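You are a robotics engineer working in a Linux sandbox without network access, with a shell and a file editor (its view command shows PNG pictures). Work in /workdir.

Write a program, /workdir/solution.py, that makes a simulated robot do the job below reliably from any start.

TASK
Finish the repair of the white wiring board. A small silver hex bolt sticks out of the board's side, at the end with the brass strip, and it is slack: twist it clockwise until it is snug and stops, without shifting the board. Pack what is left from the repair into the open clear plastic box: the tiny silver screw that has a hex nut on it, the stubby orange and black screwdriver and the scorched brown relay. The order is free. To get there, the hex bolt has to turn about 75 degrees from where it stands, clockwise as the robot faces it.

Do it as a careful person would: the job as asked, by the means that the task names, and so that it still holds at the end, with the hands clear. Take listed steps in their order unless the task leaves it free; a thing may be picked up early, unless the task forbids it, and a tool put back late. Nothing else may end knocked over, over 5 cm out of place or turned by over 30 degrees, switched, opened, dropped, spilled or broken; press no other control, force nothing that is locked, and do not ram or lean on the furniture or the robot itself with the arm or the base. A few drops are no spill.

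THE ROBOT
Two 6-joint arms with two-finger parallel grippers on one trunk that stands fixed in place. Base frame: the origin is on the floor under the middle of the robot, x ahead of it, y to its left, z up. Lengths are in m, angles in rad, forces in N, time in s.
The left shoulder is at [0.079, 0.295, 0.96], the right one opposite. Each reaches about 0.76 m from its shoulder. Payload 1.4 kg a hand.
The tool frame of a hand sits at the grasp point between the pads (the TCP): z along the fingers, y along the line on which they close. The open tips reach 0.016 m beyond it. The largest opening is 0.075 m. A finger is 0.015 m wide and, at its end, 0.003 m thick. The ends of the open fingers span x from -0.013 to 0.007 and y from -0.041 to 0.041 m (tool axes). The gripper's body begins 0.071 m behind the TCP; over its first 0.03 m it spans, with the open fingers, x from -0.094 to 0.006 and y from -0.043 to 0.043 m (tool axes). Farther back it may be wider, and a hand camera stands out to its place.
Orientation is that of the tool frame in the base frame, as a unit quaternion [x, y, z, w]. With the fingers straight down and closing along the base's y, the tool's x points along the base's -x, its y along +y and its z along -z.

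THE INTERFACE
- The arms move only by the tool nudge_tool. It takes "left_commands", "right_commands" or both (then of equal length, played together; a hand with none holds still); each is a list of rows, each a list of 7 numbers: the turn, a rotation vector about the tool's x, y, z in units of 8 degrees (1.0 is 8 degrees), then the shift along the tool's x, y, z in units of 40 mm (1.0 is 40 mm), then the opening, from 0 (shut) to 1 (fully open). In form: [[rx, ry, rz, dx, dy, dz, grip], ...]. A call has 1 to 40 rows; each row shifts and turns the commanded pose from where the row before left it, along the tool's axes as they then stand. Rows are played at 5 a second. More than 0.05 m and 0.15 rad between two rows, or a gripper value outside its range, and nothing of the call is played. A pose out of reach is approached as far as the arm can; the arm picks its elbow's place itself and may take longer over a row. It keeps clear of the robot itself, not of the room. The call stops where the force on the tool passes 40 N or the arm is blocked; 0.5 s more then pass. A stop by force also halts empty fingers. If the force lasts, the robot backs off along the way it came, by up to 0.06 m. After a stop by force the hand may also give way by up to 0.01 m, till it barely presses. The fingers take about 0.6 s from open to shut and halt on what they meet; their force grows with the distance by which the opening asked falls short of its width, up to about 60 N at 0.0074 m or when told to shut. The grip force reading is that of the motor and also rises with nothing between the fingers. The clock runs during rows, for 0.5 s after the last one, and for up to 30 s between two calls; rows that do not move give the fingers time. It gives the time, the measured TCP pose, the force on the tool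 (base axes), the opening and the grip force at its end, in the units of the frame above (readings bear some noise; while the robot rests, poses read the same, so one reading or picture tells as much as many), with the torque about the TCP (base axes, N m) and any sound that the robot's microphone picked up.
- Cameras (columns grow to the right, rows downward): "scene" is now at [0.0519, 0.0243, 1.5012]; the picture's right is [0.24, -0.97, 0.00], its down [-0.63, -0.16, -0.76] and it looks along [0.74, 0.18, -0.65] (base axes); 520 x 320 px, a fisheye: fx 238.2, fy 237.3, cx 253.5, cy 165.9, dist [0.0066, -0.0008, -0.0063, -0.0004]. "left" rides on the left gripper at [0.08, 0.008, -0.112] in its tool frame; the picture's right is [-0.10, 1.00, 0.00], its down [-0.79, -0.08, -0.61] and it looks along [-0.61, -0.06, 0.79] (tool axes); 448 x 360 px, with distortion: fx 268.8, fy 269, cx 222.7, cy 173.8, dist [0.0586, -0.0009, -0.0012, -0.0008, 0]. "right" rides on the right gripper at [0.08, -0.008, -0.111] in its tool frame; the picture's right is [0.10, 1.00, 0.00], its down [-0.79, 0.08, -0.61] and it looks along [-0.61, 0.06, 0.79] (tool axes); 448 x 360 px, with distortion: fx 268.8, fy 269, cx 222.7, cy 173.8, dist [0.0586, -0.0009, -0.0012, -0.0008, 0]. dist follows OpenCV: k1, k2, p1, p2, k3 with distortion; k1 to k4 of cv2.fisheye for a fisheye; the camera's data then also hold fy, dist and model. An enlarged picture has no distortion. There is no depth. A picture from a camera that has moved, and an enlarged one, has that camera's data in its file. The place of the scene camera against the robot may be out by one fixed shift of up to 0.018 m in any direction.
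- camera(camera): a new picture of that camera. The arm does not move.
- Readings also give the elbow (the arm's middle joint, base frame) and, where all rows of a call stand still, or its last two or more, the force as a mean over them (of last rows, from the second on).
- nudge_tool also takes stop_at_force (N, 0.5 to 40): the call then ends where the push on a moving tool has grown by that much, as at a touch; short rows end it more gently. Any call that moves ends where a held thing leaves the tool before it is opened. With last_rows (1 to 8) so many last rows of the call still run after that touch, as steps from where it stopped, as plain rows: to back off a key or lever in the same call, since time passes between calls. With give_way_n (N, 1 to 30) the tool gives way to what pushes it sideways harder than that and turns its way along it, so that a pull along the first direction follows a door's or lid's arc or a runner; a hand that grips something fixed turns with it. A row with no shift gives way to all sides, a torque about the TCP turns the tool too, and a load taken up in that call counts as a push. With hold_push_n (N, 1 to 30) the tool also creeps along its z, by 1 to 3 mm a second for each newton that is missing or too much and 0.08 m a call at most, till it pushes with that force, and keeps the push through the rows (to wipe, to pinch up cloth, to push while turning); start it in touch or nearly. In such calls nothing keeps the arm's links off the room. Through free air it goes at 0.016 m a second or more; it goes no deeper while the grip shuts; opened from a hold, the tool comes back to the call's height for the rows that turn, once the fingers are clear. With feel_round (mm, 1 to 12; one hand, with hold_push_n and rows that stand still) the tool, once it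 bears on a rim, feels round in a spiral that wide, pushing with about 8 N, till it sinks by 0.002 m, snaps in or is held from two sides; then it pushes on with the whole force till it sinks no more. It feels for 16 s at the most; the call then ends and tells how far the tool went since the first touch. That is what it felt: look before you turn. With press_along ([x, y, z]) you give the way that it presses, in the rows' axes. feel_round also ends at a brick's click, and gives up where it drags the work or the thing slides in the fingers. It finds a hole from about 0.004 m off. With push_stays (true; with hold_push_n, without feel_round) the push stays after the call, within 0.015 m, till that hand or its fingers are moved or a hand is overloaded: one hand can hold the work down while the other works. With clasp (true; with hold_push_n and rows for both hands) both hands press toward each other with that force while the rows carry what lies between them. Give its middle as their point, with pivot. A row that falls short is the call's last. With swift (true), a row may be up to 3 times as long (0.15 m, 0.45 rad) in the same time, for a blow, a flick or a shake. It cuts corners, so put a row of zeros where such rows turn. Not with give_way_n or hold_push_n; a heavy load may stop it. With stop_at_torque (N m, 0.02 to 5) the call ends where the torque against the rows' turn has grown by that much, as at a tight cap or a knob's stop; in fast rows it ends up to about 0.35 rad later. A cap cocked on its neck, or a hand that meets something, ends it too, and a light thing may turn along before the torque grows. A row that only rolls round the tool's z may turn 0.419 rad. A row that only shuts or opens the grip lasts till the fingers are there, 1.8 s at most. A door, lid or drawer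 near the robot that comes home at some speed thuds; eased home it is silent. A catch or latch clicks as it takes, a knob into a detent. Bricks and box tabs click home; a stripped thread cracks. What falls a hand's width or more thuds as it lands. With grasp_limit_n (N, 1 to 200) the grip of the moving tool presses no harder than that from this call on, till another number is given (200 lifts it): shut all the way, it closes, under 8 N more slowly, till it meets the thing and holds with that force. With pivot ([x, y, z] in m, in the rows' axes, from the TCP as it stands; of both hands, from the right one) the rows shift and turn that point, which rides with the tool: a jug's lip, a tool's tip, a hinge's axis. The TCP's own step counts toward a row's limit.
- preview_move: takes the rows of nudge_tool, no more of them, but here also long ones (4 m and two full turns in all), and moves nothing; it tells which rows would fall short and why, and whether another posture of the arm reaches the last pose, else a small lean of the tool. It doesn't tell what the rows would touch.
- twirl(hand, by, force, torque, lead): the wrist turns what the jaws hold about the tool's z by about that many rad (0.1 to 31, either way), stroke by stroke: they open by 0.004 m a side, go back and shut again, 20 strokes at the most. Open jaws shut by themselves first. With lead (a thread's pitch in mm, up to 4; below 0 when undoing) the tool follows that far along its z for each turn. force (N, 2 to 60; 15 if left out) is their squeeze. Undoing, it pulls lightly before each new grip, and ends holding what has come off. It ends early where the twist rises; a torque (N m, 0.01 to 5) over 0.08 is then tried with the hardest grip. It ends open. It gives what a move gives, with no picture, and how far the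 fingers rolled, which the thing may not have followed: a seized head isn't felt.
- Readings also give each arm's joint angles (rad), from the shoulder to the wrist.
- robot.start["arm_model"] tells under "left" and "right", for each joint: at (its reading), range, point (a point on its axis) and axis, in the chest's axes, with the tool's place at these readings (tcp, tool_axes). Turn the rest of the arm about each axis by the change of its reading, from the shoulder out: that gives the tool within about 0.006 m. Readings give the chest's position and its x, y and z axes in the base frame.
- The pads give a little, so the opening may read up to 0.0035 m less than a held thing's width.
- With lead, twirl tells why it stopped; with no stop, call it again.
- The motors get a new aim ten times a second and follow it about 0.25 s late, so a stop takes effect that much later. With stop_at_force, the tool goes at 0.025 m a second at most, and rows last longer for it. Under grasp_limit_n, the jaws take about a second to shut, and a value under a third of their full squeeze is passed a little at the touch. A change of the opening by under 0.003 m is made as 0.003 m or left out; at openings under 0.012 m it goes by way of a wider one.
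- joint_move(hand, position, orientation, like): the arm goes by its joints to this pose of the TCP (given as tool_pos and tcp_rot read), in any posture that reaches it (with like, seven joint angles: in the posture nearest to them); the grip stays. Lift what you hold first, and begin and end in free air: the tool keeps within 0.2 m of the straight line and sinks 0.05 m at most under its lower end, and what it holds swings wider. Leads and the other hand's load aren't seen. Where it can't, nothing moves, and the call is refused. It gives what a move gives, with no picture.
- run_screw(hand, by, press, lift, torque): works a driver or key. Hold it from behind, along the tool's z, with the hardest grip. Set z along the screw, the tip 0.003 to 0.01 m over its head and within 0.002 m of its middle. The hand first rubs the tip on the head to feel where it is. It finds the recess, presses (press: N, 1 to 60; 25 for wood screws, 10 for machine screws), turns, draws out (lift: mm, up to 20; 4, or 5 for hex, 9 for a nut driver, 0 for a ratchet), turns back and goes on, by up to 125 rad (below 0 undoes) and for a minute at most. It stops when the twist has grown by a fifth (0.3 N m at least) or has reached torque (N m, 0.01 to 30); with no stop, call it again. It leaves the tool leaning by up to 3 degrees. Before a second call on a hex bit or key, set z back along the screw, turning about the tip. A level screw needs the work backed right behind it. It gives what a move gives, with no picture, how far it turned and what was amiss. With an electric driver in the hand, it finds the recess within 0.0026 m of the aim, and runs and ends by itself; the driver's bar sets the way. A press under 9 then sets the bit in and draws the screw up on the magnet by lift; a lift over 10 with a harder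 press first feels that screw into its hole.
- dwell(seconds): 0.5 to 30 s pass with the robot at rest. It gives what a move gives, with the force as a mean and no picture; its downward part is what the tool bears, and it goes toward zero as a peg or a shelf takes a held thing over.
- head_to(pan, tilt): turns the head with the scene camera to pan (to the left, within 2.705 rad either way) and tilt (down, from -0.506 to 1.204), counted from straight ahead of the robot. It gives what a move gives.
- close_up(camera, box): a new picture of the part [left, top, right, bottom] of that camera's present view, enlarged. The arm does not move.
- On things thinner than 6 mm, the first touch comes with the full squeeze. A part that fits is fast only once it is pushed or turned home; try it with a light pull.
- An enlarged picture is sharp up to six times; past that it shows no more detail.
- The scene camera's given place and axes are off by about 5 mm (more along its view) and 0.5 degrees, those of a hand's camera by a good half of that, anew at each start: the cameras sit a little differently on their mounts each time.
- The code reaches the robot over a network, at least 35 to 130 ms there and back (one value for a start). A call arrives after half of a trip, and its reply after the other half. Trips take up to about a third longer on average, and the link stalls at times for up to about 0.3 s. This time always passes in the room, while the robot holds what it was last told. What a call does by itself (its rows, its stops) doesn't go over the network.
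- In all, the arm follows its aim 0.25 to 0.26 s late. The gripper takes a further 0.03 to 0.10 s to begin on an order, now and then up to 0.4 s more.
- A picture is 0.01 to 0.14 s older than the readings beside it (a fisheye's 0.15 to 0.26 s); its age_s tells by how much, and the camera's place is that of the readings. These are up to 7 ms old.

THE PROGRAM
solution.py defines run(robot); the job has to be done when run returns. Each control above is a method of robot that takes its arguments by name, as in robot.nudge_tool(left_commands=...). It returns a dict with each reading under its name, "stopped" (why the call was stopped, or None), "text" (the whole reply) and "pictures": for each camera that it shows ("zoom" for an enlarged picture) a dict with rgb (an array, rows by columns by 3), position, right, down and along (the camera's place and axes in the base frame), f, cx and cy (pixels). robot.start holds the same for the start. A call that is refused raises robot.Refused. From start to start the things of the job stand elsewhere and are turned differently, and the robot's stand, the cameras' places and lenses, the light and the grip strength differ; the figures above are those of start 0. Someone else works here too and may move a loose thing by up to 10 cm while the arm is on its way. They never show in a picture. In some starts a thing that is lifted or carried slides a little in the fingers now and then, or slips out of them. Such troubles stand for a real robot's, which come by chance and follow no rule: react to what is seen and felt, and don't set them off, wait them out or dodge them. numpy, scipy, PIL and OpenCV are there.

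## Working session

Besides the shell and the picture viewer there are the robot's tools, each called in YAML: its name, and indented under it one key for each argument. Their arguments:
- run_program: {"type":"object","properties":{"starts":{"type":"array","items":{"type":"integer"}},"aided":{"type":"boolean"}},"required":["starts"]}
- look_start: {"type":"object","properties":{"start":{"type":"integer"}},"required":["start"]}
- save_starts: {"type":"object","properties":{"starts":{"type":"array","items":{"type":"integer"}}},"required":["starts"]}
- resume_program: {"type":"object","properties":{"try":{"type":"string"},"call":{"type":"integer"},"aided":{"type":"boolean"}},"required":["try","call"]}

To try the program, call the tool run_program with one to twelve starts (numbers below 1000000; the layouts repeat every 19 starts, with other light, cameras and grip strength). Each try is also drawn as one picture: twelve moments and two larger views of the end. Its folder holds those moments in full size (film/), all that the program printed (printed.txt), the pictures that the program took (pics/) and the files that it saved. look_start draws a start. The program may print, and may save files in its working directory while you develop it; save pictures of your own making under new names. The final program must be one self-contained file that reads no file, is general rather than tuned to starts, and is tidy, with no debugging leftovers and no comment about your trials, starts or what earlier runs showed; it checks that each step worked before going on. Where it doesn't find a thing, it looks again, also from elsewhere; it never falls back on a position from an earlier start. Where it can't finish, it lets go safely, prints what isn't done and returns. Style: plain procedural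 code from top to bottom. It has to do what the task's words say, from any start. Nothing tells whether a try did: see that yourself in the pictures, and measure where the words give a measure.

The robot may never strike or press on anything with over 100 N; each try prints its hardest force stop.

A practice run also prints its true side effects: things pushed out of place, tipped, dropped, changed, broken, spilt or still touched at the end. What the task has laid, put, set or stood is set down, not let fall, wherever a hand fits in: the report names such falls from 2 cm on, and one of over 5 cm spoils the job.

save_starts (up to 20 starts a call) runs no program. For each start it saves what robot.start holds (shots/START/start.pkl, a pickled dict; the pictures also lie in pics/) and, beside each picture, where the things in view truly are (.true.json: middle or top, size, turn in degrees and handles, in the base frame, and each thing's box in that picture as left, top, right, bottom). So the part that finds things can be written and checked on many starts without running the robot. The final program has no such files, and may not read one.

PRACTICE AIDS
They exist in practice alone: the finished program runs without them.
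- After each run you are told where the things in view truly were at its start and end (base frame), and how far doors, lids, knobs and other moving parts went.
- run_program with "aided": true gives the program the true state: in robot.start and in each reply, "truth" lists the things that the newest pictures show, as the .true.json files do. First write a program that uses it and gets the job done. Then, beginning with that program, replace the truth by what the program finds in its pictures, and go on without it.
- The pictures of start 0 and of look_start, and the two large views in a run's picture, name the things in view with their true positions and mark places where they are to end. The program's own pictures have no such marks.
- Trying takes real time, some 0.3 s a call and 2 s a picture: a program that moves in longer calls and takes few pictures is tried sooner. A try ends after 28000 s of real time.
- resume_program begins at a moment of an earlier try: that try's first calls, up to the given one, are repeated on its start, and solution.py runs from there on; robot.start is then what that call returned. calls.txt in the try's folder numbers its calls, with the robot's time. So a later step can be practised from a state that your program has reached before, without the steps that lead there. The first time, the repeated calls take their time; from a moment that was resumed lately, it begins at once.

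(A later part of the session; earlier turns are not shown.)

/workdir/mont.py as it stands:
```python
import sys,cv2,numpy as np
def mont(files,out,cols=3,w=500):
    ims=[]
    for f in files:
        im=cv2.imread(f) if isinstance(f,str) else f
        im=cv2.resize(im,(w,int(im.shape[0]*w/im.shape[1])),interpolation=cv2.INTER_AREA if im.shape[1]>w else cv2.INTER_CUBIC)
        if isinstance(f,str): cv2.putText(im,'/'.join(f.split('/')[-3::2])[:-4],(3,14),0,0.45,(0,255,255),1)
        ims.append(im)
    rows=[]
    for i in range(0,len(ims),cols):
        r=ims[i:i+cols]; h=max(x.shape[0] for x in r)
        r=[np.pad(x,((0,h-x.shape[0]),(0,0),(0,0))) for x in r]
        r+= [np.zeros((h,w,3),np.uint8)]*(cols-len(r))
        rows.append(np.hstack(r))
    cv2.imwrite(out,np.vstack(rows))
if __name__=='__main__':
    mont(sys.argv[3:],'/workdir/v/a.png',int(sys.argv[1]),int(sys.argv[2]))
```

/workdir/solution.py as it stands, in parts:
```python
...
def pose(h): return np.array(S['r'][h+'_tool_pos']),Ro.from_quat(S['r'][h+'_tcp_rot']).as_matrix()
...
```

View /workdir/v/a.png

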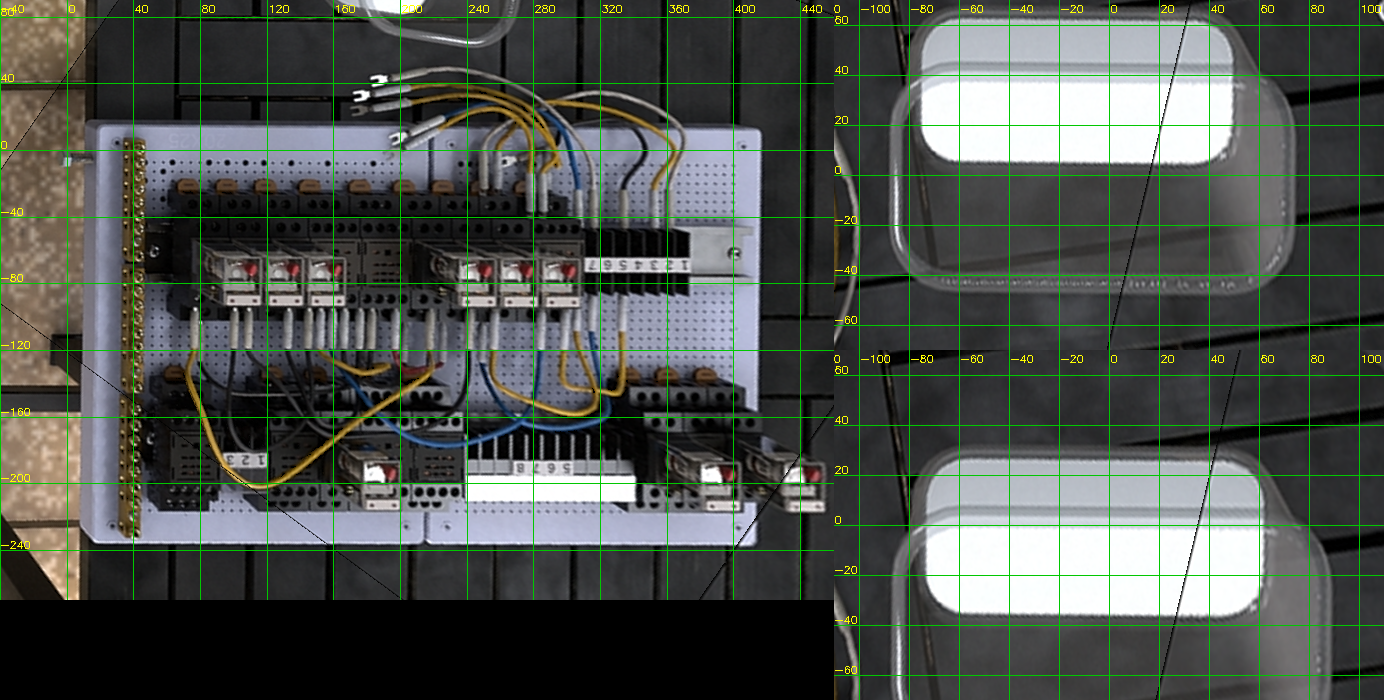

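```bash
cd /workdir
cat > p1_base.py <<'E'
"""Tighten the hex bolt of the wiring board and pack the leftovers into the clear box."""
import cv2
import numpy as np
from scipy import ndimage, optimize
from scipy.spatial.transform import Rotation

UP = np.array([0.0, 0.0, 1.0])
DOWNWARD = np.diag([-1.0, 1.0, -1.0])
SIDE = {"left": 1, "right": -1}
FULL_OPENING = 0.075
TIP = 0.016

# The arm: link lengths, and the ranges of bearing, shoulder, elbow bend, wrist pitch, wrist yaw and roll.
UPPER_ARM, FOREARM, WRIST = 0.264, 0.2522, 0.074
WRIST_IN_TOOL = np.array([-0.0435, 0.0, -0.1665])
JOINT_LOW = np.array([-2.5, -1.53, -1.0, -1.535, -1.535, -2.059])
JOINT_HIGH = np.array([2.5, 2.059, 2.81, 1.535, 1.535, 2.059])


class Failed(Exception):
    """A step did not work out."""


# ---------------------------------------------------------------- geometry

def turn(vector):
    return Rotation.from_rotvec(vector).as_matrix()


def turn_vector(matrix):
    return Rotation.from_matrix(matrix).as_rotvec()


def heading(yaw):
    return np.array([np.cos(yaw), np.sin(yaw), 0.0])


def attitude(yaw, pitch, slope):
    """Tool axes with the fingers leaning toward yaw by pitch and the closing line sloping by slope."""
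    angles = np.stack(np.broadcast_arrays(yaw, slope, -np.asarray(pitch)), -1)
    return Rotation.from_euler("ZXY", angles).as_matrix() @ DOWNWARD


def shoulder(hand):
    return np.array([0.06, 0.3 * SIDE[hand], 0.96])


def joints_of(hand, pos, axes):
    """Joint angles for tool poses, and how far the two long links have to span."""
    wrist = pos + axes @ WRIST_IN_TOOL - shoulder(hand)
    bearing = np.arctan2(wrist[..., 1], wrist[..., 0])
    local = turn(-bearing[..., None] * UP) @ axes
    pitch = np.arctan2(local[..., 0, 2], local[..., 2, 2]) % (2 * np.pi)
    out = np.hypot(wrist[..., 0], wrist[..., 1]) - 0.02 - WRIST * np.sin(pitch)
    rise = wrist[..., 2] - WRIST * np.cos(pitch)
    span = np.hypot(out, rise)
    bend = np.arccos(np.clip((span ** 2 - UPPER_ARM ** 2 - FOREARM ** 2) / (2 * UPPER_ARM * FOREARM), -1, 1))
    lean = np.arctan2(out, rise) - np.arctan2(FOREARM * np.sin(bend), UPPER_ARM + FOREARM * np.cos(bend))
    yaw = -np.arcsin(np.clip(local[..., 1, 2], -1, 1))
    roll = np.arctan2(local[..., 1, 0], local[..., 1, 1])
    return np.stack([bearing, lean, bend + 0.24, pitch - lean - bend - 0.24, yaw, roll], -1), span


def poses_of(hand, joints):
    """Tool poses for rows of joint angles."""
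    bearing, lean, elbow, wrist, yaw, roll = joints.T
    fore, pitch = lean + elbow - 0.24, lean + elbow + wrist
    out = 0.02 + UPPER_ARM * np.sin(lean) + FOREARM * np.sin(fore) + WRIST * np.sin(pitch)
    rise = UPPER_ARM * np.cos(lean) + FOREARM * np.cos(fore) + WRIST * np.cos(pitch)
    axes = turn(bearing[:, None] * UP) @ Rotation.from_euler("YXZ", np.c_[pitch, yaw, roll]).as_matrix()
    pos = shoulder(hand) + np.c_[out * np.cos(bearing), out * np.sin(bearing), rise] - axes @ WRIST_IN_TOOL
    return pos, axes


# ---------------------------------------------------------------- moving

def read_pose(job, hand):
    reply = job["reply"]
    return np.array(reply[hand + "_tool_pos"]), Rotation.from_quat(reply[hand + "_tcp_rot"]).as_matrix()


def true_pose(job, hand):
    """The tool's pose in the frame of the table map, by the error that was last measured."""
    pos, axes = read_pose(job, hand)
    shift, twist = job["error"][hand]
    return pos + shift, axes @ twist


def as_read(job, hand, pos, axes):
    """What the arm has to read for the tool to be truly at this pose."""
    shift, twist = job["error"][hand]
    return pos - shift, axes @ twist.T


def rows_through(job, hand, poses, step):
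    """Rows that lead from the present pose through the given read poses."""
    pos, axes = read_pose(job, hand)
    grip = job["opening"][hand] / FULL_OPENING
    rows = []
    for goal, goal_axes in poses:
        twist = turn_vector(axes.T @ goal_axes)
        count = int(max(np.linalg.norm(goal - pos) / step, np.linalg.norm(twist) / (3 * step))) + 1
        for i in range(count):
            shift = (axes @ turn(twist * i / count)).T @ (goal - pos) / count
            rows.append([*(twist / count / np.radians(8)).tolist(), *(shift / 0.04).tolist(), grip])
        pos, axes = goal, goal_axes
    return rows


def play(job, hand, rows, **options):
    """Plays rows; tells whether all of them ran."""
    for first in range(0, len(rows), 40):
        job["reply"] = job["robot"].nudge_tool(**{hand + "_commands": rows[first:first + 40]}, **options)
        if job["reply"]["stopped"]:
            return False
    return True


def move(job, hand, pos, axes, within=0.003, tries=3, step=0.02, **options):
    """Goes straight to a true pose and works off what friction and sag leave over."""
    goal = as_read(job, hand, pos, axes)
    for _ in range(tries):
        if not play(job, hand, rows_through(job, hand, [goal], step), **options):
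            return False
        now, now_axes = read_pose(job, hand)
        if np.linalg.norm(now - goal[0]) < within and np.linalg.norm(turn_vector(now_axes.T @ goal[1])) < 0.03:
            break
    return np.linalg.norm(now - goal[0]) < within + 0.006


def set_opening(job, hand, width, **options):
    """Opens or shuts the fingers; gives the opening that they reach."""
    job["opening"][hand] = float(np.clip(width, 0, FULL_OPENING))
    play(job, hand, [[0, 0, 0, 0, 0, 0, job["opening"][hand] / FULL_OPENING]] * 4, **options)
    return job["reply"][hand + "_grip_width"]


E
cat > p2_plan.py <<'E'
# ---------------------------------------------------------------- keeping clear

# A finger's outline: height along the tool's z, the x of its sloping edge, and its thickness.
FINGER = [(0.016, -0.004, 0.003), (0.006, -0.014, 0.0045), (-0.004, -0.023, 0.006), (-0.014, -0.033, 0.0075),
          (-0.024, -0.043, 0.012), (-0.033, -0.052, 0.015), (-0.042, -0.065, 0.017), (-0.055, -0.09, 0.021),
          (-0.07, -0.094, 0.021)]
PLATE = (np.array([0.0, 0.0, 0.825]), 0.0, np.array([0.16, 0.42, 0.025]))
BOX_HALF, BOX_HEIGHT, BOX_CORNER = np.array([0.081, 0.045]), 0.061, 0.024
BOX_FLOOR_HALF, BOX_LIP, BOX_BOTTOM = np.array([0.069, 0.033]), 0.005, 0.003
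CLUTTER_HEIGHT = 0.06


def finger_points(opening):
    return np.array([[x, side * (opening / 2 + thick), z] for z, back, thick in FINGER
                     for x in (0.006, back) for side in (-1, 1)])


def body_points(hand):
    """Points on the gripper's body, the camera and its boom."""
    body = [[x, y, z] for x in (-0.094, -0.044, 0.006) for y in (-0.043, 0.0, 0.043) for z in (-0.075, -0.1)]
    camera = [[0.088 + x, 0.009 * SIDE[hand] + y, -0.122 + z] for y in (-0.015, 0.015)
              for x, z in ((-0.019, 0), (0.019, 0), (0, -0.019), (0, 0.019))]
    boom = [[x, 0.005 * SIDE[hand], -0.113] for x in (0.015, 0.035, 0.055)]
    motor = [[-0.0435 + x, y, -0.17] for x, y in ((-0.035, 0), (0.035, 0), (0, -0.035), (0, 0.035))]
    return np.array(body + camera + boom + motor)


def placed(points, pos, axes):
    return pos[..., None, :] + points @ np.swapaxes(axes, -1, -2)


def outside(*gaps):
    """Signed distance from a solid, given the signed gaps along its square axes."""
    return np.sqrt(sum(np.maximum(gap, 0) ** 2 for gap in gaps)) + np.minimum(np.maximum.reduce(gaps), 0)


def block_distance(points, block):
    centre, yaw, half = block
    return outside(*np.moveaxis(np.abs((points - centre) @ turn(yaw * UP)) - half, -1, 0))


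def board_blocks(job):
    """The table, the board, its brass strip and its fittings, as seen from the bolt's head."""
    head, yaw = job["board"]
    spans = [((0.02, 1.0), (-0.45, 1.2), (-0.06, -0.009)), ((0.0175, 0.42), (-0.23, 0.02), (-0.009, 0.009)),
             ((0.032, 0.048), (-0.23, 0.012), (0, 0.023)), ((0.055, 0.42), (-0.23, -0.01), (0, 0.04)),
             ((0.055, 0.42), (-0.22, -0.038), (0, 0.076)), ((0.16, 0.38), (0, 0.06), (0, 0.035))]
    return [(head + turn(yaw * UP) @ np.mean(span, 1), yaw, np.diff(span)[:, 0] / 2) for span in spans]


def box_block(job):
    centre, yaw = job["box"]
    return centre + UP * BOX_HEIGHT / 2, yaw, np.append(BOX_HALF, BOX_HEIGHT / 2)


def room_distance(job, hand, points, blocks):
    """Distance of points from the blocks, the robot's own plate and the other things on the table."""
    gaps = [block_distance(points, block) for block in blocks]
    gaps.append(block_distance(points - job["error"][hand][0], PLATE))
    cells = np.clip(np.round((points[..., :2] - MAP_CORNER) / MAP_CELL).astype(int), 0, np.array(MAP_SHAPE) - 1)
    gaps.append(outside(job["clutter"][cells[..., 0], cells[..., 1]], points[..., 2] - job["table"] - CLUTTER_HEIGHT))
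    return np.minimum.reduce(gaps).min(-1)


def pit_distance(job, points):
    """Distance of points from the walls of the box, for points that belong inside or above it."""
    centre, yaw = job["box"]
    local = (points - centre) @ turn(yaw * UP)
    rise = np.clip(local[..., 2:] / BOX_HEIGHT, 0, 1)
    gaps = np.abs(local[..., :2]) - BOX_FLOOR_HALF - rise * (BOX_HALF - BOX_LIP - BOX_FLOOR_HALF) + 0.015
    return outside(0.015 - outside(gaps[..., 0], gaps[..., 1]), local[..., 2] - BOX_HEIGHT).min(-1)


def shortfall(value, wanted):
    """Zero where the value is as large as wanted, one where it is zero, and growing fast beyond."""
    return np.maximum(1 - value / wanted, 0) ** 2


def arm_cost(job, hand, pos, axes):
    """Grows as true poses come near the ends of the arm's reach and of its joints."""
    joints, span = joints_of(hand, *as_read(job, hand, pos, axes))
    slack, room = UPPER_ARM + FOREARM - span, np.minimum(joints - JOINT_LOW, JOINT_HIGH - joints).min(-1)
    return 0.5 * shortfall(slack, 0.03) + 4 * shortfall(slack, 0.004) + 4 * shortfall(room, 0.2)


def search(cost, low, high, rng, count=2500, rounds=7):
    """Finds a low value of cost(rows of parameters) by sampling ever closer round the best ones."""
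    low, high = np.array(low, float), np.array(high, float)
    pool = rng.uniform(low, high, (count, len(low)))
    values = cost(pool)
    for i in range(rounds):
        best = np.argsort(values)[:max(24 >> i, 3)]
        spread = (high - low) * 0.12 * 0.68 ** i
        fresh = np.clip(rng.normal(pool[rng.choice(best, count // 6)], spread), low, high)
        pool, values = np.r_[pool[best], fresh], np.r_[values[best], cost(fresh)]
    return pool[values.argmin()], values.min()


def travel(job, hand, pos, axes, load=None, step=0.03):
    """Takes the hand to a true pose on a bowed way in joint space that keeps clear of everything known."""
    ends = [joints_of(hand, *read_pose(job, hand))[0], joints_of(hand, *as_read(job, hand, pos, axes))[0]]
    points = np.r_[finger_points(job["opening"][hand]), body_points(hand)]
    points = points if load is None else np.r_[points, load]
    blocks = board_blocks(job) + [box_block(job)]
    shift, twist = job["error"][hand]

    def way(bows, count):
        s = np.linspace(0, 1, count + 1)[1:, None]
        bow = np.sin(np.pi * s) * bows[:, None, :6] + np.sin(2 * np.pi * s) * bows[:, None, 6:]
        return ends[0] + s * (ends[1] - ends[0]) + bow

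    def cost(bows):
        joints = way(bows, 16)
        at, at_axes = poses_of(hand, joints.reshape(-1, 6))
        gap = room_distance(job, hand, placed(points, at + shift, at_axes @ twist), blocks).reshape(len(bows), -1)
        room = np.minimum(np.minimum(joints - JOINT_LOW, JOINT_HIGH - joints).min(-1), joints[..., 2] - 0.2)
        return (shortfall(gap, 0.035) + 4 * shortfall(gap, 0.012) + shortfall(room, 0.1)).sum(1) + (bows ** 2).sum(1)

    bows = np.zeros(12)
    if cost(bows[None])[0] > 0.05:
        bows = optimize.minimize(
            lambda b: (lambda c: (c[0], (c[1:] - c[0]) / 0.004))(cost(b + np.r_[np.zeros((1, 12)), np.eye(12) * 0.004])),
            bows, jac=True, method="L-BFGS-B", options={"maxiter": 30}).x
    at, at_axes = poses_of(hand, way(bows[None], 200)[0])
    length = np.maximum(np.linalg.norm(np.diff(at, axis=0), axis=1) / step,
                        np.linalg.norm(turn_vector(at_axes[1:] @ at_axes[:-1].swapaxes(1, 2)), axis=1) / (3 * step))
    marks = np.r_[np.nonzero(np.diff(np.floor(np.cumsum(length) / 0.85)))[0], -1]
    poses = list(zip(at[marks], at_axes[marks]))
    return play(job, hand, rows_through(job, hand, poses, step)) and move(job, hand, pos, axes, tries=2)


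E
cat > dev.py <<'E'
# ---- dev wrapper
import pickle, time
LOG=[];TAG=['']
def tag(t): TAG[0]=t
class Rec:
    def __init__(s,r): s.r=r;s.start=r.start;s.Refused=r.Refused;s.last=r.start;LOG.append(('start','start',{},r.start,None))
    def __getattr__(s,n):
        def f(**kw):
            r=getattr(s.r,n)(**kw)
            if 'left_tool_pos' in r: s.last=r
            LOG.append((TAG[0],n,kw,{k:v for k,v in r.items() if k!='text' or n=='preview_move' or r['stopped']},{k:v for k,v in s.last.items() if k not in('pictures','text','truth','arm_model')}));return r
        return f
def truth(n):
    for e in LOG[::-1]:
        for t in e[3].get('truth',[]):
            if t['name']==n: return t
np.set_printoptions(precision=4,suppress=True,linewidth=200)
_run=run
def run(robot):
    t=time.time()
    try: _run(Rec(robot))
    finally:
        pickle.dump(LOG,open('log.pkl','wb'));print('real s',round(time.time()-t))
E
cat > c1.py <<'E'
MAP_CORNER,MAP_CELL,MAP_SHAPE=np.array([0.05,-0.6]),0.001,(850,1450)
def project(p,X):
    X=np.atleast_2d(X)-p['position'];c=np.c_[X@p['right'],X@p['down'],X@p['along']]
    K=np.array([[p['f'],0,p['cx']],[0,p.get('fy',p['f']),p['cy']],[0,0,1.]])
    if p.get('model')=='fisheye': return cv2.fisheye.projectPoints(c[None],np.zeros(3),np.zeros(3),K,np.array(p['dist']))[0][0]
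    return cv2.projectPoints(c,np.zeros(3),np.zeros(3),K,np.array(p.get('dist',np.zeros(5))))[0][:,0]
def zoom(robot,c,uv,w):
    W,H=(520,320) if c=='scene' else (448,360)
    h=w if c=='scene' else w*0.8
    x=np.clip(uv[0]-w/2,0,W-w);y=np.clip(uv[1]-h/2,0,H-h)
    return robot.close_up(camera=c,box=[int(x),int(y),int(x+w),int(y+h)])['pictures']['zoom']
def park_pose(hand):
    b=1.75*SIDE[hand]
    return shoulder(hand)+0.26*heading(b)+0.04*UP,attitude(b,0.0,0.0)
def run(robot):
    job={'robot':robot,'reply':robot.start,'opening':{'left':0.075,'right':0.075},'error':{h:(np.zeros(3),np.eye(3)) for h in SIDE},'table':0.705,'clutter':np.full(MAP_SHAPE,1.0)}
    rng=np.random.default_rng(0)
    job['board']=(np.array([3,0,0.714]),0.);job['box']=(np.array([3,0,0.705]),0.)
    for h in SIDE:
        tag('park');print(travel(job,h,*park_pose(h),step=0.045),end=' ')
        tag('tips_'+h)
        for w in (0.075,0.02):
            set_opening(job,h,w);zoom(robot,h,(226,160),200)
    tag('wide');robot.head_to(pan=0.3,tilt=0.98);wide=robot.camera(camera='scene')['pictures']['scene']
    b=truth('hex bolt');u=-np.array(b['axis']);yaw=np.arctan2(u[1],u[0]);H=np.array(b['centre'])-0.007*heading(yaw)
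    job['board']=(H,yaw);t=truth('lidded parts box');job['box']=(np.array([*t['centre'][:2],0.705]),np.radians(t['yaw']))
    tag('tile')
    for a in (0.1,0.36):
        for c in (-0.13,0.15,0.43):
            zoom(robot,'scene',project(wide,H+turn(yaw*UP)@[a,c,0])[0],100)
    h='right';set_opening(job,h,0.03)
    tag('boardlook');print(travel(job,h,H+turn(yaw*UP)@[0.06,0.06,0.11],attitude(yaw,0.15 if np.linalg.norm(H-shoulder(h))<0.53 else 0.5,0.)),end=' ');robot.camera(camera=h)
    for sw,off in((-0.75,[-0.012,0.025]),(-0.5,[-0.018,0.008]),(0.1,[-0.018,0.008])):
        A=attitude(yaw,0.7,sw);G=H-A@[-0.001,0,0.007]+turn(yaw*UP)@turn([sw,0,0])@[off[0],0,off[1]]
        tag('bolt');ok=travel(job,h,G,A);print('bolt',ok,(read_pose(job,h)[0]-G).round(3),job['reply']['stopped'],end=' ')
        p=robot.camera(camera=h)['pictures'][h];zoom(robot,h,project(p,H)[0],130)
    tag('park');print(travel(job,h,*park_pose(h),step=0.045))
    h='left';set_opening(job,h,0.05)
    for n in ('spare screw with nut','stubby screwdriver','scorched relay','lidded parts box'):
        t=truth(n)
        if t is None: print('no',n);continue
        C=np.array(t.get('handles',[t['centre']])[0]);C[2]=0.722;bear=np.arctan2(*(C-shoulder(h))[1::-1])
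        pts=np.r_[finger_points(0.05),body_points(h)]
        def cost(x):
            A=attitude(bear+x[:,0],x[:,1],0*x[:,0]);P=C-0.008*A[:,:,2]
            return arm_cost(job,h,P,A)+x[:,1]**2+0.1*x[:,0]**2+shortfall(room_distance(job,h,placed(pts,P+UP*0.04,A),[] if 'box' in n else [box_block(job)]),0.02)
        x,v=search(cost,[-1.5,0],[1.5,0.85],rng,600);A=attitude(bear+x[0],x[1],0.)
        for up in ((0.09,) if 'box' in n else (0.075,0.04)):
            tag('hover '+n);ok=travel(job,h,C-0.008*A[:,2]+UP*up,A);robot.camera(camera=h)
        print(n[:9],ok,x.round(2),round(v,2),end='; ')
        move(job,h,C-0.02*A[:,2]+UP*0.11,A,tries=1)
    tag('park');print(travel(job,h,*park_pose(h),step=0.045))
E
cat p1_base.py p2_plan.py c1.py dev.py > solution.py
python3 - <<'E'
exec(open('/workdir/solution.py').read())
d=pickle.load(open('/workdir/shots/0/start.pkl','rb'))
for h in SIDE:
    P,A=read_pose({'reply':d},h);q,L=joints_of(h,P,A);print(q,d[h+'_joint angles']);p,a=poses_of(h,q[None]);print(p-P,abs(a-A).max())
E
```

```text
[-0.2482  0.1801  1.7174  1.2406 -0.0029 -0.2442] [0.248, 0.182, 0.0, 1.716, 1.241, 1.574, 0.244]
[[0. 0. 0.]] 4.440892098500626e-16
[ 0.5807  0.3347  1.5201  1.278  -0.0062  0.5787] [0.579, 0.337, 0.0, 1.52, 1.278, 1.564, 0.578]
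[[ 0.  0. -0.]] 3.3306690738754696e-16
```

run_program:
  starts: [1,15]
  aided: true

```text
start 1: the program ran to its end; ended at 86 s after 69 calls; force stops 1, the hardest at 56 N; side effects: none; picture: runs/006_start1/film.png
truly, at the start (base frame, m): hex bolt middle [0.307, -0.17, 0.714], turned to 75.0 degrees (shut 0.0, open 1800.0); spare screw with nut middle [0.506, 0.192, 0.712], turned -177.0 degrees; lidded parts box middle [0.51, -0.037, 0.735], turned -173.0 degrees; stubby screwdriver middle [0.577, 0.149, 0.721], turned -151.0 degrees; scorched relay middle [0.687, 0.126, 0.716], turned 65.0 degrees; plug-in relay middle [0.366, -0.227, 0.767], turned 176.0 degrees; plug-in relay middle [0.389, -0.229, 0.767], turned 176.0 degrees; plug-in relay middle [0.413, -0.23, 0.767], turned 176.0 degrees; ninth front relay base middle [0.366, -0.227, 0.739], slid to 0.0 (shut 0.0, open 0.0); eighth front relay base middle [0.389, -0.229, 0.739], slid to 0.0 (shut 0.0, open 0.0); seventh front relay base middle [0.413, -0.23, 0.739], slid to 0.0 (shut 0.0, open 0.0); yellow wire length middle [0.359, -0.268, 0.744], turned to -0.0 degrees (shut 0.0, open 110.0); sixth front relay base middle [0.439, -0.232, 0.738], slid to -0.0 (shut 0.0, open 0.0); black wire length middle [0.382, -0.27, 0.744], turned to -0.1 degrees (shut 0.0, open 110.0); black wire length middle [0.391, -0.271, 0.744], turned to -0.0 degrees (shut 0.0, open 110.0); yellow wire length middle [0.351, -0.295, 0.757], turned to 0.0 degrees (shut 0.0, open 110.0)
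truly, at the end (base frame, m): hex bolt middle [0.319, -0.164, 0.714], turned to 75.0 degrees (shut 0.0, open 1800.0); lidded parts box middle [0.51, -0.037, 0.735], turned -173.0 degrees; stubby screwdriver middle [0.577, 0.149, 0.721], turned -151.0 degrees; scorched relay middle [0.687, 0.126, 0.716], turned 65.0 degrees; ninth front relay base middle [0.377, -0.223, 0.739], slid to 0.0 (shut 0.0, open 0.0); plug-in relay middle [0.377, -0.223, 0.767], turned 174.0 degrees; yellow wire length middle [0.368, -0.264, 0.744], turned to -0.1 degrees (shut 0.0, open 110.0); seventh front base first low front screw middle [0.43, -0.197, 0.733], turned to 0.0 degrees (shut 0.0, open 1440.0); seventh front relay base middle [0.423, -0.228, 0.739], slid to 0.0 (shut 0.0, open 0.0); black wire length middle [0.376, -0.276, 0.734], turned to -0.0 degrees (shut 0.0, open 110.0); black wire length middle [0.391, -0.267, 0.744], turned to -0.1 degrees (shut 0.0, open 110.0); plug-in relay middle [0.423, -0.228, 0.767], turned 174.0 degrees; sixth front base fourth high front screw middle [0.441, -0.209, 0.743], turned to 0.0 degrees (shut 0.0, open 1440.0); sixth front base third low front screw middle [0.445, -0.199, 0.733], turned to 0.0 degrees (shut 0.0, open 1440.0); black wire length middle [0.4, -0.267, 0.744], turned to -0.0 degrees (shut 0.0, open 110.0); yellow wire length middle [0.359, -0.291, 0.757], turned to 0.0 degrees (shut 0.0, open 110.0)
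truly, parts that move: hex bolt turns from 0 (shut) to 1800 (open) degrees: 75 at the start, 75 to 75 on the way, 75 at the end; ninth front relay base slides from 0 (shut) to 0 (open) mm: 0 at the start, 0 to 0 on the way, 0 at the end; eighth front relay base slides from 0 (shut) to 0 (open) mm: 0 at the start, 0 to 0 on the way, 0 at the end; seventh front relay base slides from 0 (shut) to 0 (open) mm: 0 at the start, 0 to 0 on the way, 0 at the end; yellow wire length turns from 0 (shut) to 110 (open) degrees: -0 at the start, -0 to -0 on the way, -0 at the end; sixth front relay base slides from 0 (shut) to 0 (open) mm: -0 at the start, -0 to -0 on the way, -0 at the end; black wire length turns from 0 (shut) to 110 (open) degrees: -0.1 at the start, -0.1 to -0.1 on the way, -0.1 at the end; black wire length turns from 0 (shut) to 110 (open) degrees: -0 at the start, -0 to -0 on the way, -0 at the end
True True True bolt True [-0.  0. -0.] None bolt True [-0.001 -0.001 -0.001] None bolt False [ 0.     0.015 -0.006] None False
spare scr True [-0.  0.] 0.0; stubby sc True [-0.    0.36] 0.14; scorched  True [-0.01  0.75] 0.59; lidded pa True [-0.    0.39] 0.15; True
real s 165

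start 15: the program ran to its end; ended at 86 s after 65 calls; force stops 0; side effects: none; picture: runs/006_start15/film.png
truly, at the start (base frame, m): hex bolt middle [0.327, 0.113, 0.714], turned to 75.0 degrees (shut 0.0, open 1800.0); lidded parts box middle [0.345, 0.427, 0.735], turned -124.0 degrees; scorched relay middle [0.316, 0.595, 0.716], turned 119.0 degrees; plug-in relay middle [0.408, 0.127, 0.767], turned -130.0 degrees; half-connected wire middle [0.455, 0.309, 0.732], turned -130.0 degrees; yellow wire length middle [0.476, 0.319, 0.742], turned to 0.0 degrees (shut 0.0, open 110.0); half-connected wire middle [0.467, 0.33, 0.731], turned -130.0 degrees; half-connected wire middle [0.447, 0.314, 0.723], turned -130.0 degrees; yellow wire length middle [0.48, 0.326, 0.74], turned to 0.0 degrees (shut 0.0, open 110.0); half-connected wire middle [0.46, 0.321, 0.729], turned -130.0 degrees; blue wire length middle [0.444, 0.286, 0.725], turned to 0.0 degrees (shut 0.0, open 110.0); white wire length middle [0.471, 0.32, 0.731], turned to -0.0 degrees (shut 0.0, open 110.0); yellow wire length middle [0.442, 0.317, 0.715], turned to 0.0 degrees (shut 0.0, open 110.0); half-connected wire middle [0.473, 0.344, 0.725], turned -130.0 degrees; yellow wire length middle [0.448, 0.279, 0.725], turned to 0.0 degrees (shut 0.0, open 110.0); yellow wire length middle [0.476, 0.328, 0.728], turned to -0.0 degrees (shut 0.0, open 110.0)
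truly, at the end (base frame, m): hex bolt middle [0.327, 0.113, 0.714], turned to 75.0 degrees (shut 0.0, open 1800.0); lidded parts box middle [0.345, 0.427, 0.735], turned -124.0 degrees; stubby screwdriver middle [0.205, 0.566, 0.721], turned -65.0 degrees; scorched relay middle [0.316, 0.595, 0.716], turned 119.0 degrees; lid middle [-0.045, 0.595, 0.723], turned 140.0 degrees; tester relay base middle [0.176, 0.781, 0.76], slid to 0.0 (shut 0.0, open 0.0); cross-head screwdriver middle [-0.108, 0.819, 0.719], turned 140.0 degrees; relay tester middle [0.185, 0.773, 0.726], turned 140.0 degrees
truly, parts that move: hex bolt turns from 0 (shut) to 1800 (open) degrees: 75 at the start, 75 to 75 on the way, 75 at the end; yellow wire length turns from 0 (shut) to 110 (open) degrees: 0 at the start, 0 to 0 on the way, 0 at the end; yellow wire length turns from 0 (shut) to 110 (open) degrees: 0 at the start, 0 to 0 on the way, 0 at the end; blue wire length turns from 0 (shut) to 110 (open) degrees: 0 at the start, 0 to 0 on the way, -0 at the end; white wire length turns from 0 (shut) to 110 (open) degrees: -0 at the start, -0 to -0 on the way, 0 at the end; yellow wire length turns from 0 (shut) to 110 (open) degrees: 0 at the start, 0 to 0 on the way, 0 at the end; yellow wire length turns from 0 (shut) to 110 (open) degrees: 0 at the start, 0 to 0 on the way, 0 at the end; yellow wire length turns from 0 (shut) to 110 (open) degrees: -0 at the start, -0 to -0 on the way, -0 at the end
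True True True bolt False [0.019 0.021 0.033] None bolt False [ 0.002 -0.011 -0.002] None bolt True [ 0.001 -0.001 -0.001] None True
no spare screw with nut
stubby sc True [-0.  0.] 0.0; scorched  True [0. 0.] 0.0; lidded pa True [-0.  0.] 0.0; True
real s 163
```

```bash
cd /workdir; cat > show.py <<'E'
import sys,pickle,numpy as np
from scipy.spatial.transform import Rotation as Ro
np.set_printoptions(precision=3,suppress=True,linewidth=200)
def show(run,pat='',lo=0,hi=9999):
  L=pickle.load(open(f'/workdir/runs/{run}/log.pkl','rb'))
  for i,(t,n,kw,r,s) in enumerate(L):
    if pat in t and lo<=i<=hi and n=='nudge_tool':
        h='left' if 'left_commands' in kw else 'right'
        A=Ro.from_quat(r[h+'_tcp_rot']).as_matrix()@np.diag([-1,1,-1]);e=Ro.from_matrix(A).as_euler('ZXY',degrees=True)*[1,1,-1]
        print(i,t[:12],h[0],len(kw[h+'_commands']),np.array(r[h+'_tool_pos']),e.round(0),r[h+'_force'],r[h+'_grip_width'],(r['stopped'] or '')[:110],[str(v)[:90] for k,v in r.items() if 'reach' in k or 'sound' in k] or '')
if __name__=='__main__': show(sys.argv[1],*sys.argv[2:3],*map(int,sys.argv[3:]))
E
python3 show.py 006_start1 '' 20 42; python3 show.py 006_start15 bo; python3 - <<'E'
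import pickle,cv2
from mont import mont
ims=[]
for r in ['006_start1','006_start15']:
    L=pickle.load(open(f'runs/{r}/log.pkl','rb'))
    ims+=[list(e[3]['pictures'].values())[0]['rgb'][:,:,::-1].copy() for e in L if e[0] in('bolt','boardlook','tips_left') and e[3]['pictures']][1:]
mont(ims,'v/a.png',4,380)
E
```

```text
21 tile r 4 [ 0.014 -0.554  1.   ] [-100.   -0.   -0.] [0.2, 1.4, -1.1] 0.0301  
22 boardlook r 30 [ 0.365 -0.115  0.827] [-4.  0.  9.] [-1.0, -0.9, 2.8] 0.0301  
23 boardlook r 1 [ 0.362 -0.115  0.823] [-4. -0.  8.] [-3.4, -2.3, -0.3] 0.0301  
25 bolt r 31 [ 0.288 -0.147  0.738] [ -5. -43.  41.] [1.5, 0.6, 0.4] 0.0301  
26 bolt r 1 [ 0.284 -0.148  0.736] [ -4. -43.  40.] [0.4, -1.5, 2.4] 0.0301  
29 bolt r 10 [ 0.274 -0.163  0.721] [ -4. -29.  39.] [1.2, 3.0, -4.2] 0.0301  
30 bolt r 1 [ 0.276 -0.162  0.724] [ -4. -29.  40.] [0.6, 1.8, -2.9] 0.0301  
33 bolt r 16 [ 0.277 -0.152  0.721] [-2.  5. 39.] [-0.3, 2.4, -3.1] 0.0301  ["row 16 (row 16: the arm would meet the robot's body; short by 0.014 m and 0.052 rad)"]
34 bolt r 1 [ 0.277 -0.154  0.721] [-2.  5. 39.] [1.1, 2.4, -3.2] 0.0301  ["row 1 (row 1: the arm would meet the robot's body; short by 0.019 m and 0.052 rad)"]
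35 bolt r 1 [ 0.277 -0.154  0.721] [-2.  5. 39.] [-0.4, 1.5, -3.0] 0.0301  ["row 1 (row 1: the arm would meet the robot's body; short by 0.015 m and 0.052 rad)"]
38 park r 33 [ 0.312 -0.152  0.736] [-5.  7. 36.] [0.2, -1.0, 0.0] 0.0301 stopped in row 5 (right hand): the force on the tool passed its limit at 56 N (the readings are from after the 
39 park l 4 [0.014 0.554 0.999] [100.  -0.  -0.] [0.2, -0.4, 0.1] 0.0497  
40 hover spare  l 32 [0.507 0.192 0.809] [-13.   0.   0.] [-12.0, 3.5, 0.0] 0.0497  
41 hover spare  l 1 [0.507 0.192 0.806] [-14.  -0.   0.] [-12.0, 3.3, -0.3] 0.0497  
22 boardlook r 40 [0.468 0.017 0.863] [26. -1. 25.] [-8.0, -6.7, -0.9] 0.0301  
23 boardlook r 12 [0.31  0.193 0.83 ] [50.  0. 28.] [-5.0, -9.0, 0.2] 0.0301  
24 boardlook r 1 [0.314 0.195 0.825] [49. -0. 29.] [-2.4, -5.1, 0.6] 0.0301  
25 boardlook r 1 [0.319 0.195 0.825] [49.  0. 29.] [-0.2, 0.8, 1.0] 0.0301  
27 bolt r 17 [0.315 0.129 0.769] [ 45. -39.  45.] [0.8, -0.1, 1.9] 0.0301  ["row 16 (row 16: the arm would meet the robot's body; short by 0.024 m and 0.052 rad)"]
28 bolt r 3 [0.315 0.129 0.769] [ 45. -39.  45.] [0.4, -0.2, 1.3] 0.0301  ["row 1 (row 1: the arm would meet the robot's body; short by 0.014 m and 0.035 rad)"]
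29 bolt r 3 [0.315 0.129 0.769] [ 45. -39.  45.] [-0.6, 0.0, 1.5] 0.0301  ["row 1 (row 1: the arm would meet the robot's body; short by 0.015 m and 0.035 rad)"]
32 bolt r 17 [0.306 0.079 0.724] [ 49. -31.  39.] [-2.1, -3.3, 2.2] 0.0301  ["row 17 (row 17: the arm would meet the robot's body; short by 0.007 m and 0.017 rad)"]
33 bolt r 1 [0.305 0.083 0.723] [ 49. -30.  39.] [-1.5, -3.5, 2.3] 0.0301  ["row 1 (row 1: the arm would meet the robot's body; short by 0.011 m and 0.035 rad)"]
34 bolt r 1 [0.305 0.083 0.723] [ 49. -30.  39.] [-0.8, -3.7, 2.0] 0.0301  ["row 1 (row 1: the arm would meet the robot's body; short by 0.012 m and 0.035 rad)"]
37 bolt r 11 [0.306 0.089 0.716] [50.  5. 39.] [1.2, 0.9, -2.6] 0.0301  
38 bolt r 1 [0.308 0.092 0.728] [49.  6. 40.] [3.1, 5.3, -5.6] 0.0301  
39 bolt r 1 [0.309 0.089 0.726] [49.  6. 40.] [0.8, 1.3, -2.5] 0.0301  
60 hover lidded l 7 [0.345 0.43  0.823] [24.  0.  0.] [4.6, 3.0, -1.0] 0.0506  
61 hover lidded l 1 [0.345 0.427 0.821] [24.  0.  0.] [4.2, 1.6, -0.4] 0.0506  
63 hover lidded l 2 [0.343 0.425 0.847] [24.  0. -1.] [0.9, 0.0, -2.9] 0.0506  
```

View /workdir/v/a.png

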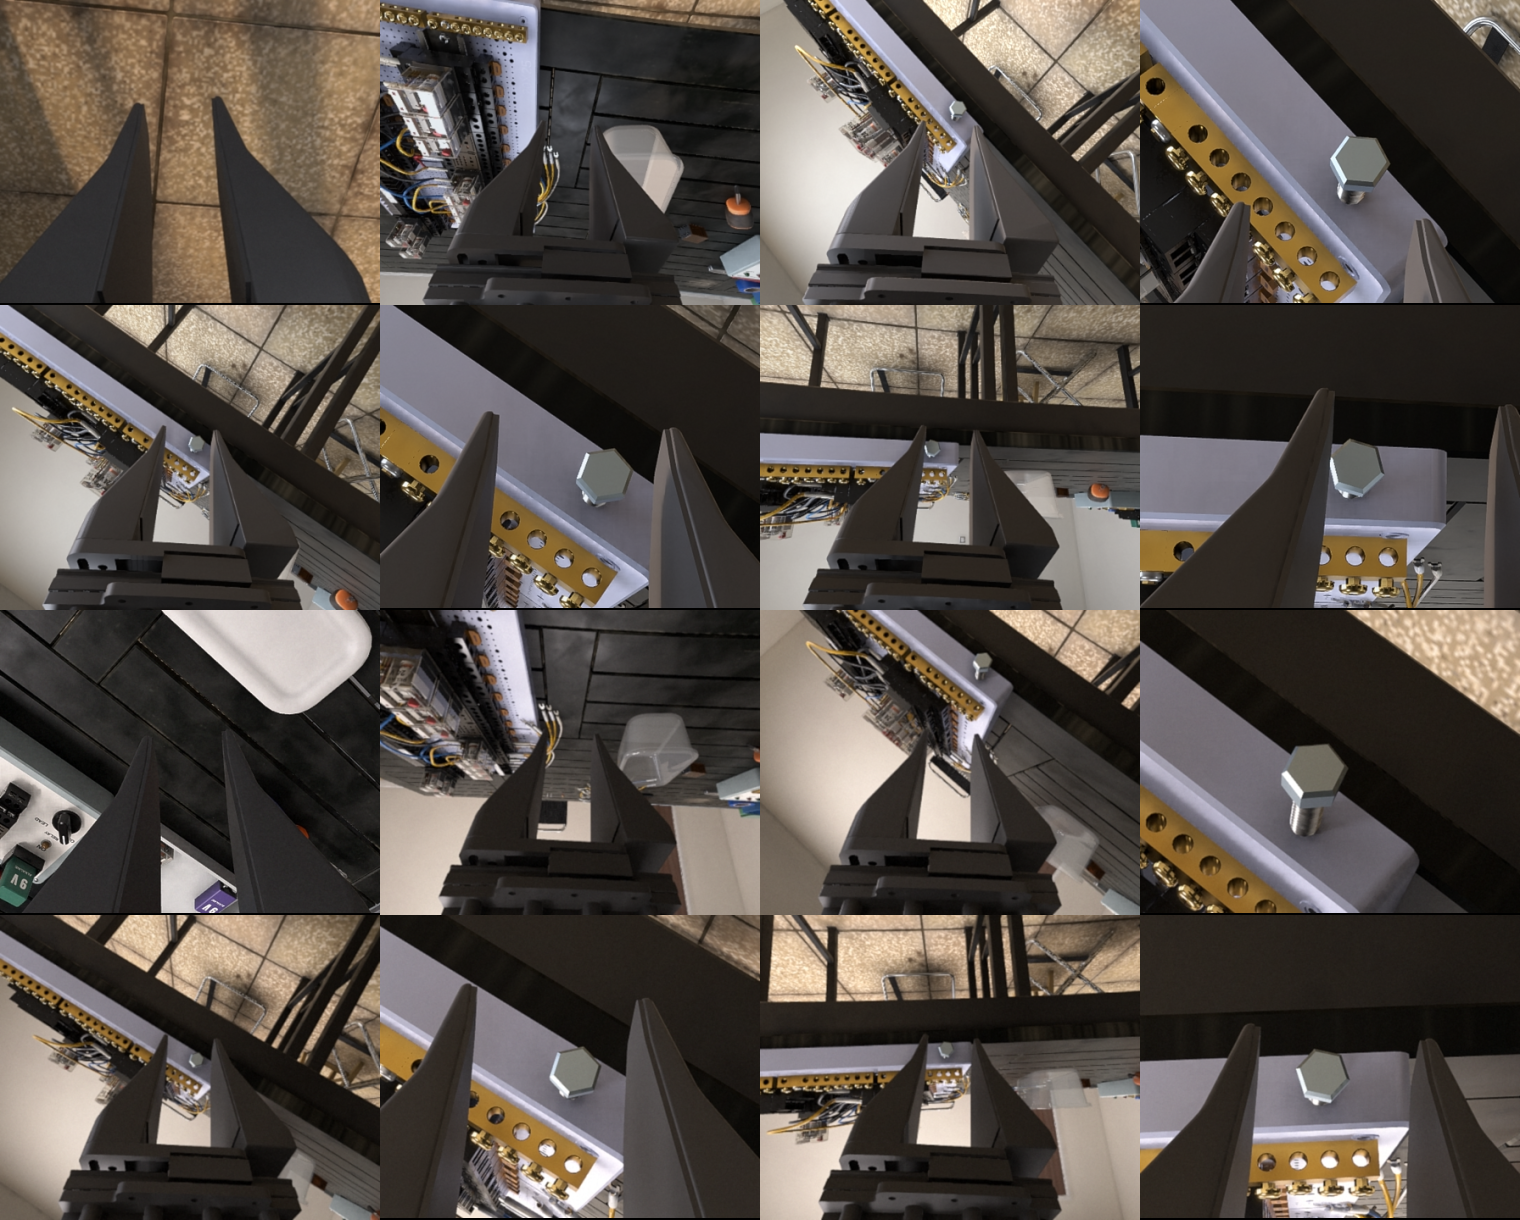

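```bash
cd /workdir
python3 - <<'E'
import pickle,cv2
from mont import mont
ims=[]
for r in ['006_start1','006_start15']:
    L=pickle.load(open(f'runs/{r}/log.pkl','rb'))
    ims+=[list(e[3]['pictures'].values())[0]['rgb'][:,:,::-1].copy() for e in L if e[0].startswith('hover') and e[3]['pictures']]
mont(ims,'v/a.png',4,380)
exec(open('p1_base.py').read())
job={'error':{'right':(np.zeros(3),np.eye(3))}}
H=np.array([0.325,-0.153,0.714])
for P,yaw,pit,sw in [(H,-1,50,10),(H,-1,45,23),(H,-1,40,34),([0.277,-0.154,0.721],-2,39,5),([0.315,0.129,0.769],45,45,-39),([0.305,0.083,0.723],49,39,-30),(H,-1,55,0)]:
    A=attitude(*np.radians([yaw,pit,sw]));q,L=joints_of('right',np.array(P),A);W=P+A@WRIST_IN_TOOL;pt=q[1]+q[2]+q[3]
    print(q.round(2),L.round(3),W.round(3),(W-0.074*(np.sin(pt)*heading(q[0])+np.cos(pt)*UP)).round(3))
E
```

```text
[ 0.65  0.77  2.82 -1.26  0.39  0.57] 0.144 [ 0.225 -0.176  0.852] [ 0.182 -0.208  0.903]
[ 0.47  0.81  2.85 -1.37  0.09  0.62] 0.137 [ 0.237 -0.209  0.851] [ 0.187 -0.235  0.899]
[ 0.31  0.87  2.83 -1.42 -0.2   0.64] 0.141 [ 0.25  -0.239  0.843] [ 0.196 -0.256  0.891]
[ 0.75  0.5   2.83 -0.76  0.41  0.69] 0.14 [ 0.206 -0.165  0.877] [ 0.176 -0.192  0.94 ]
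[ 1.28  0.91  1.68 -0.09  0.82 -0.08] 0.388 [0.187 0.134 0.884] [0.175 0.091 0.944]
[ 1.22  0.88  1.91 -0.23  0.63 -0.02] 0.347 [0.199 0.081 0.859] [0.185 0.042 0.92 ]
[ 0.77  0.79  2.77 -1.22  0.62  0.52] 0.155 [ 0.214 -0.151  0.845] [ 0.176 -0.188  0.897]
```

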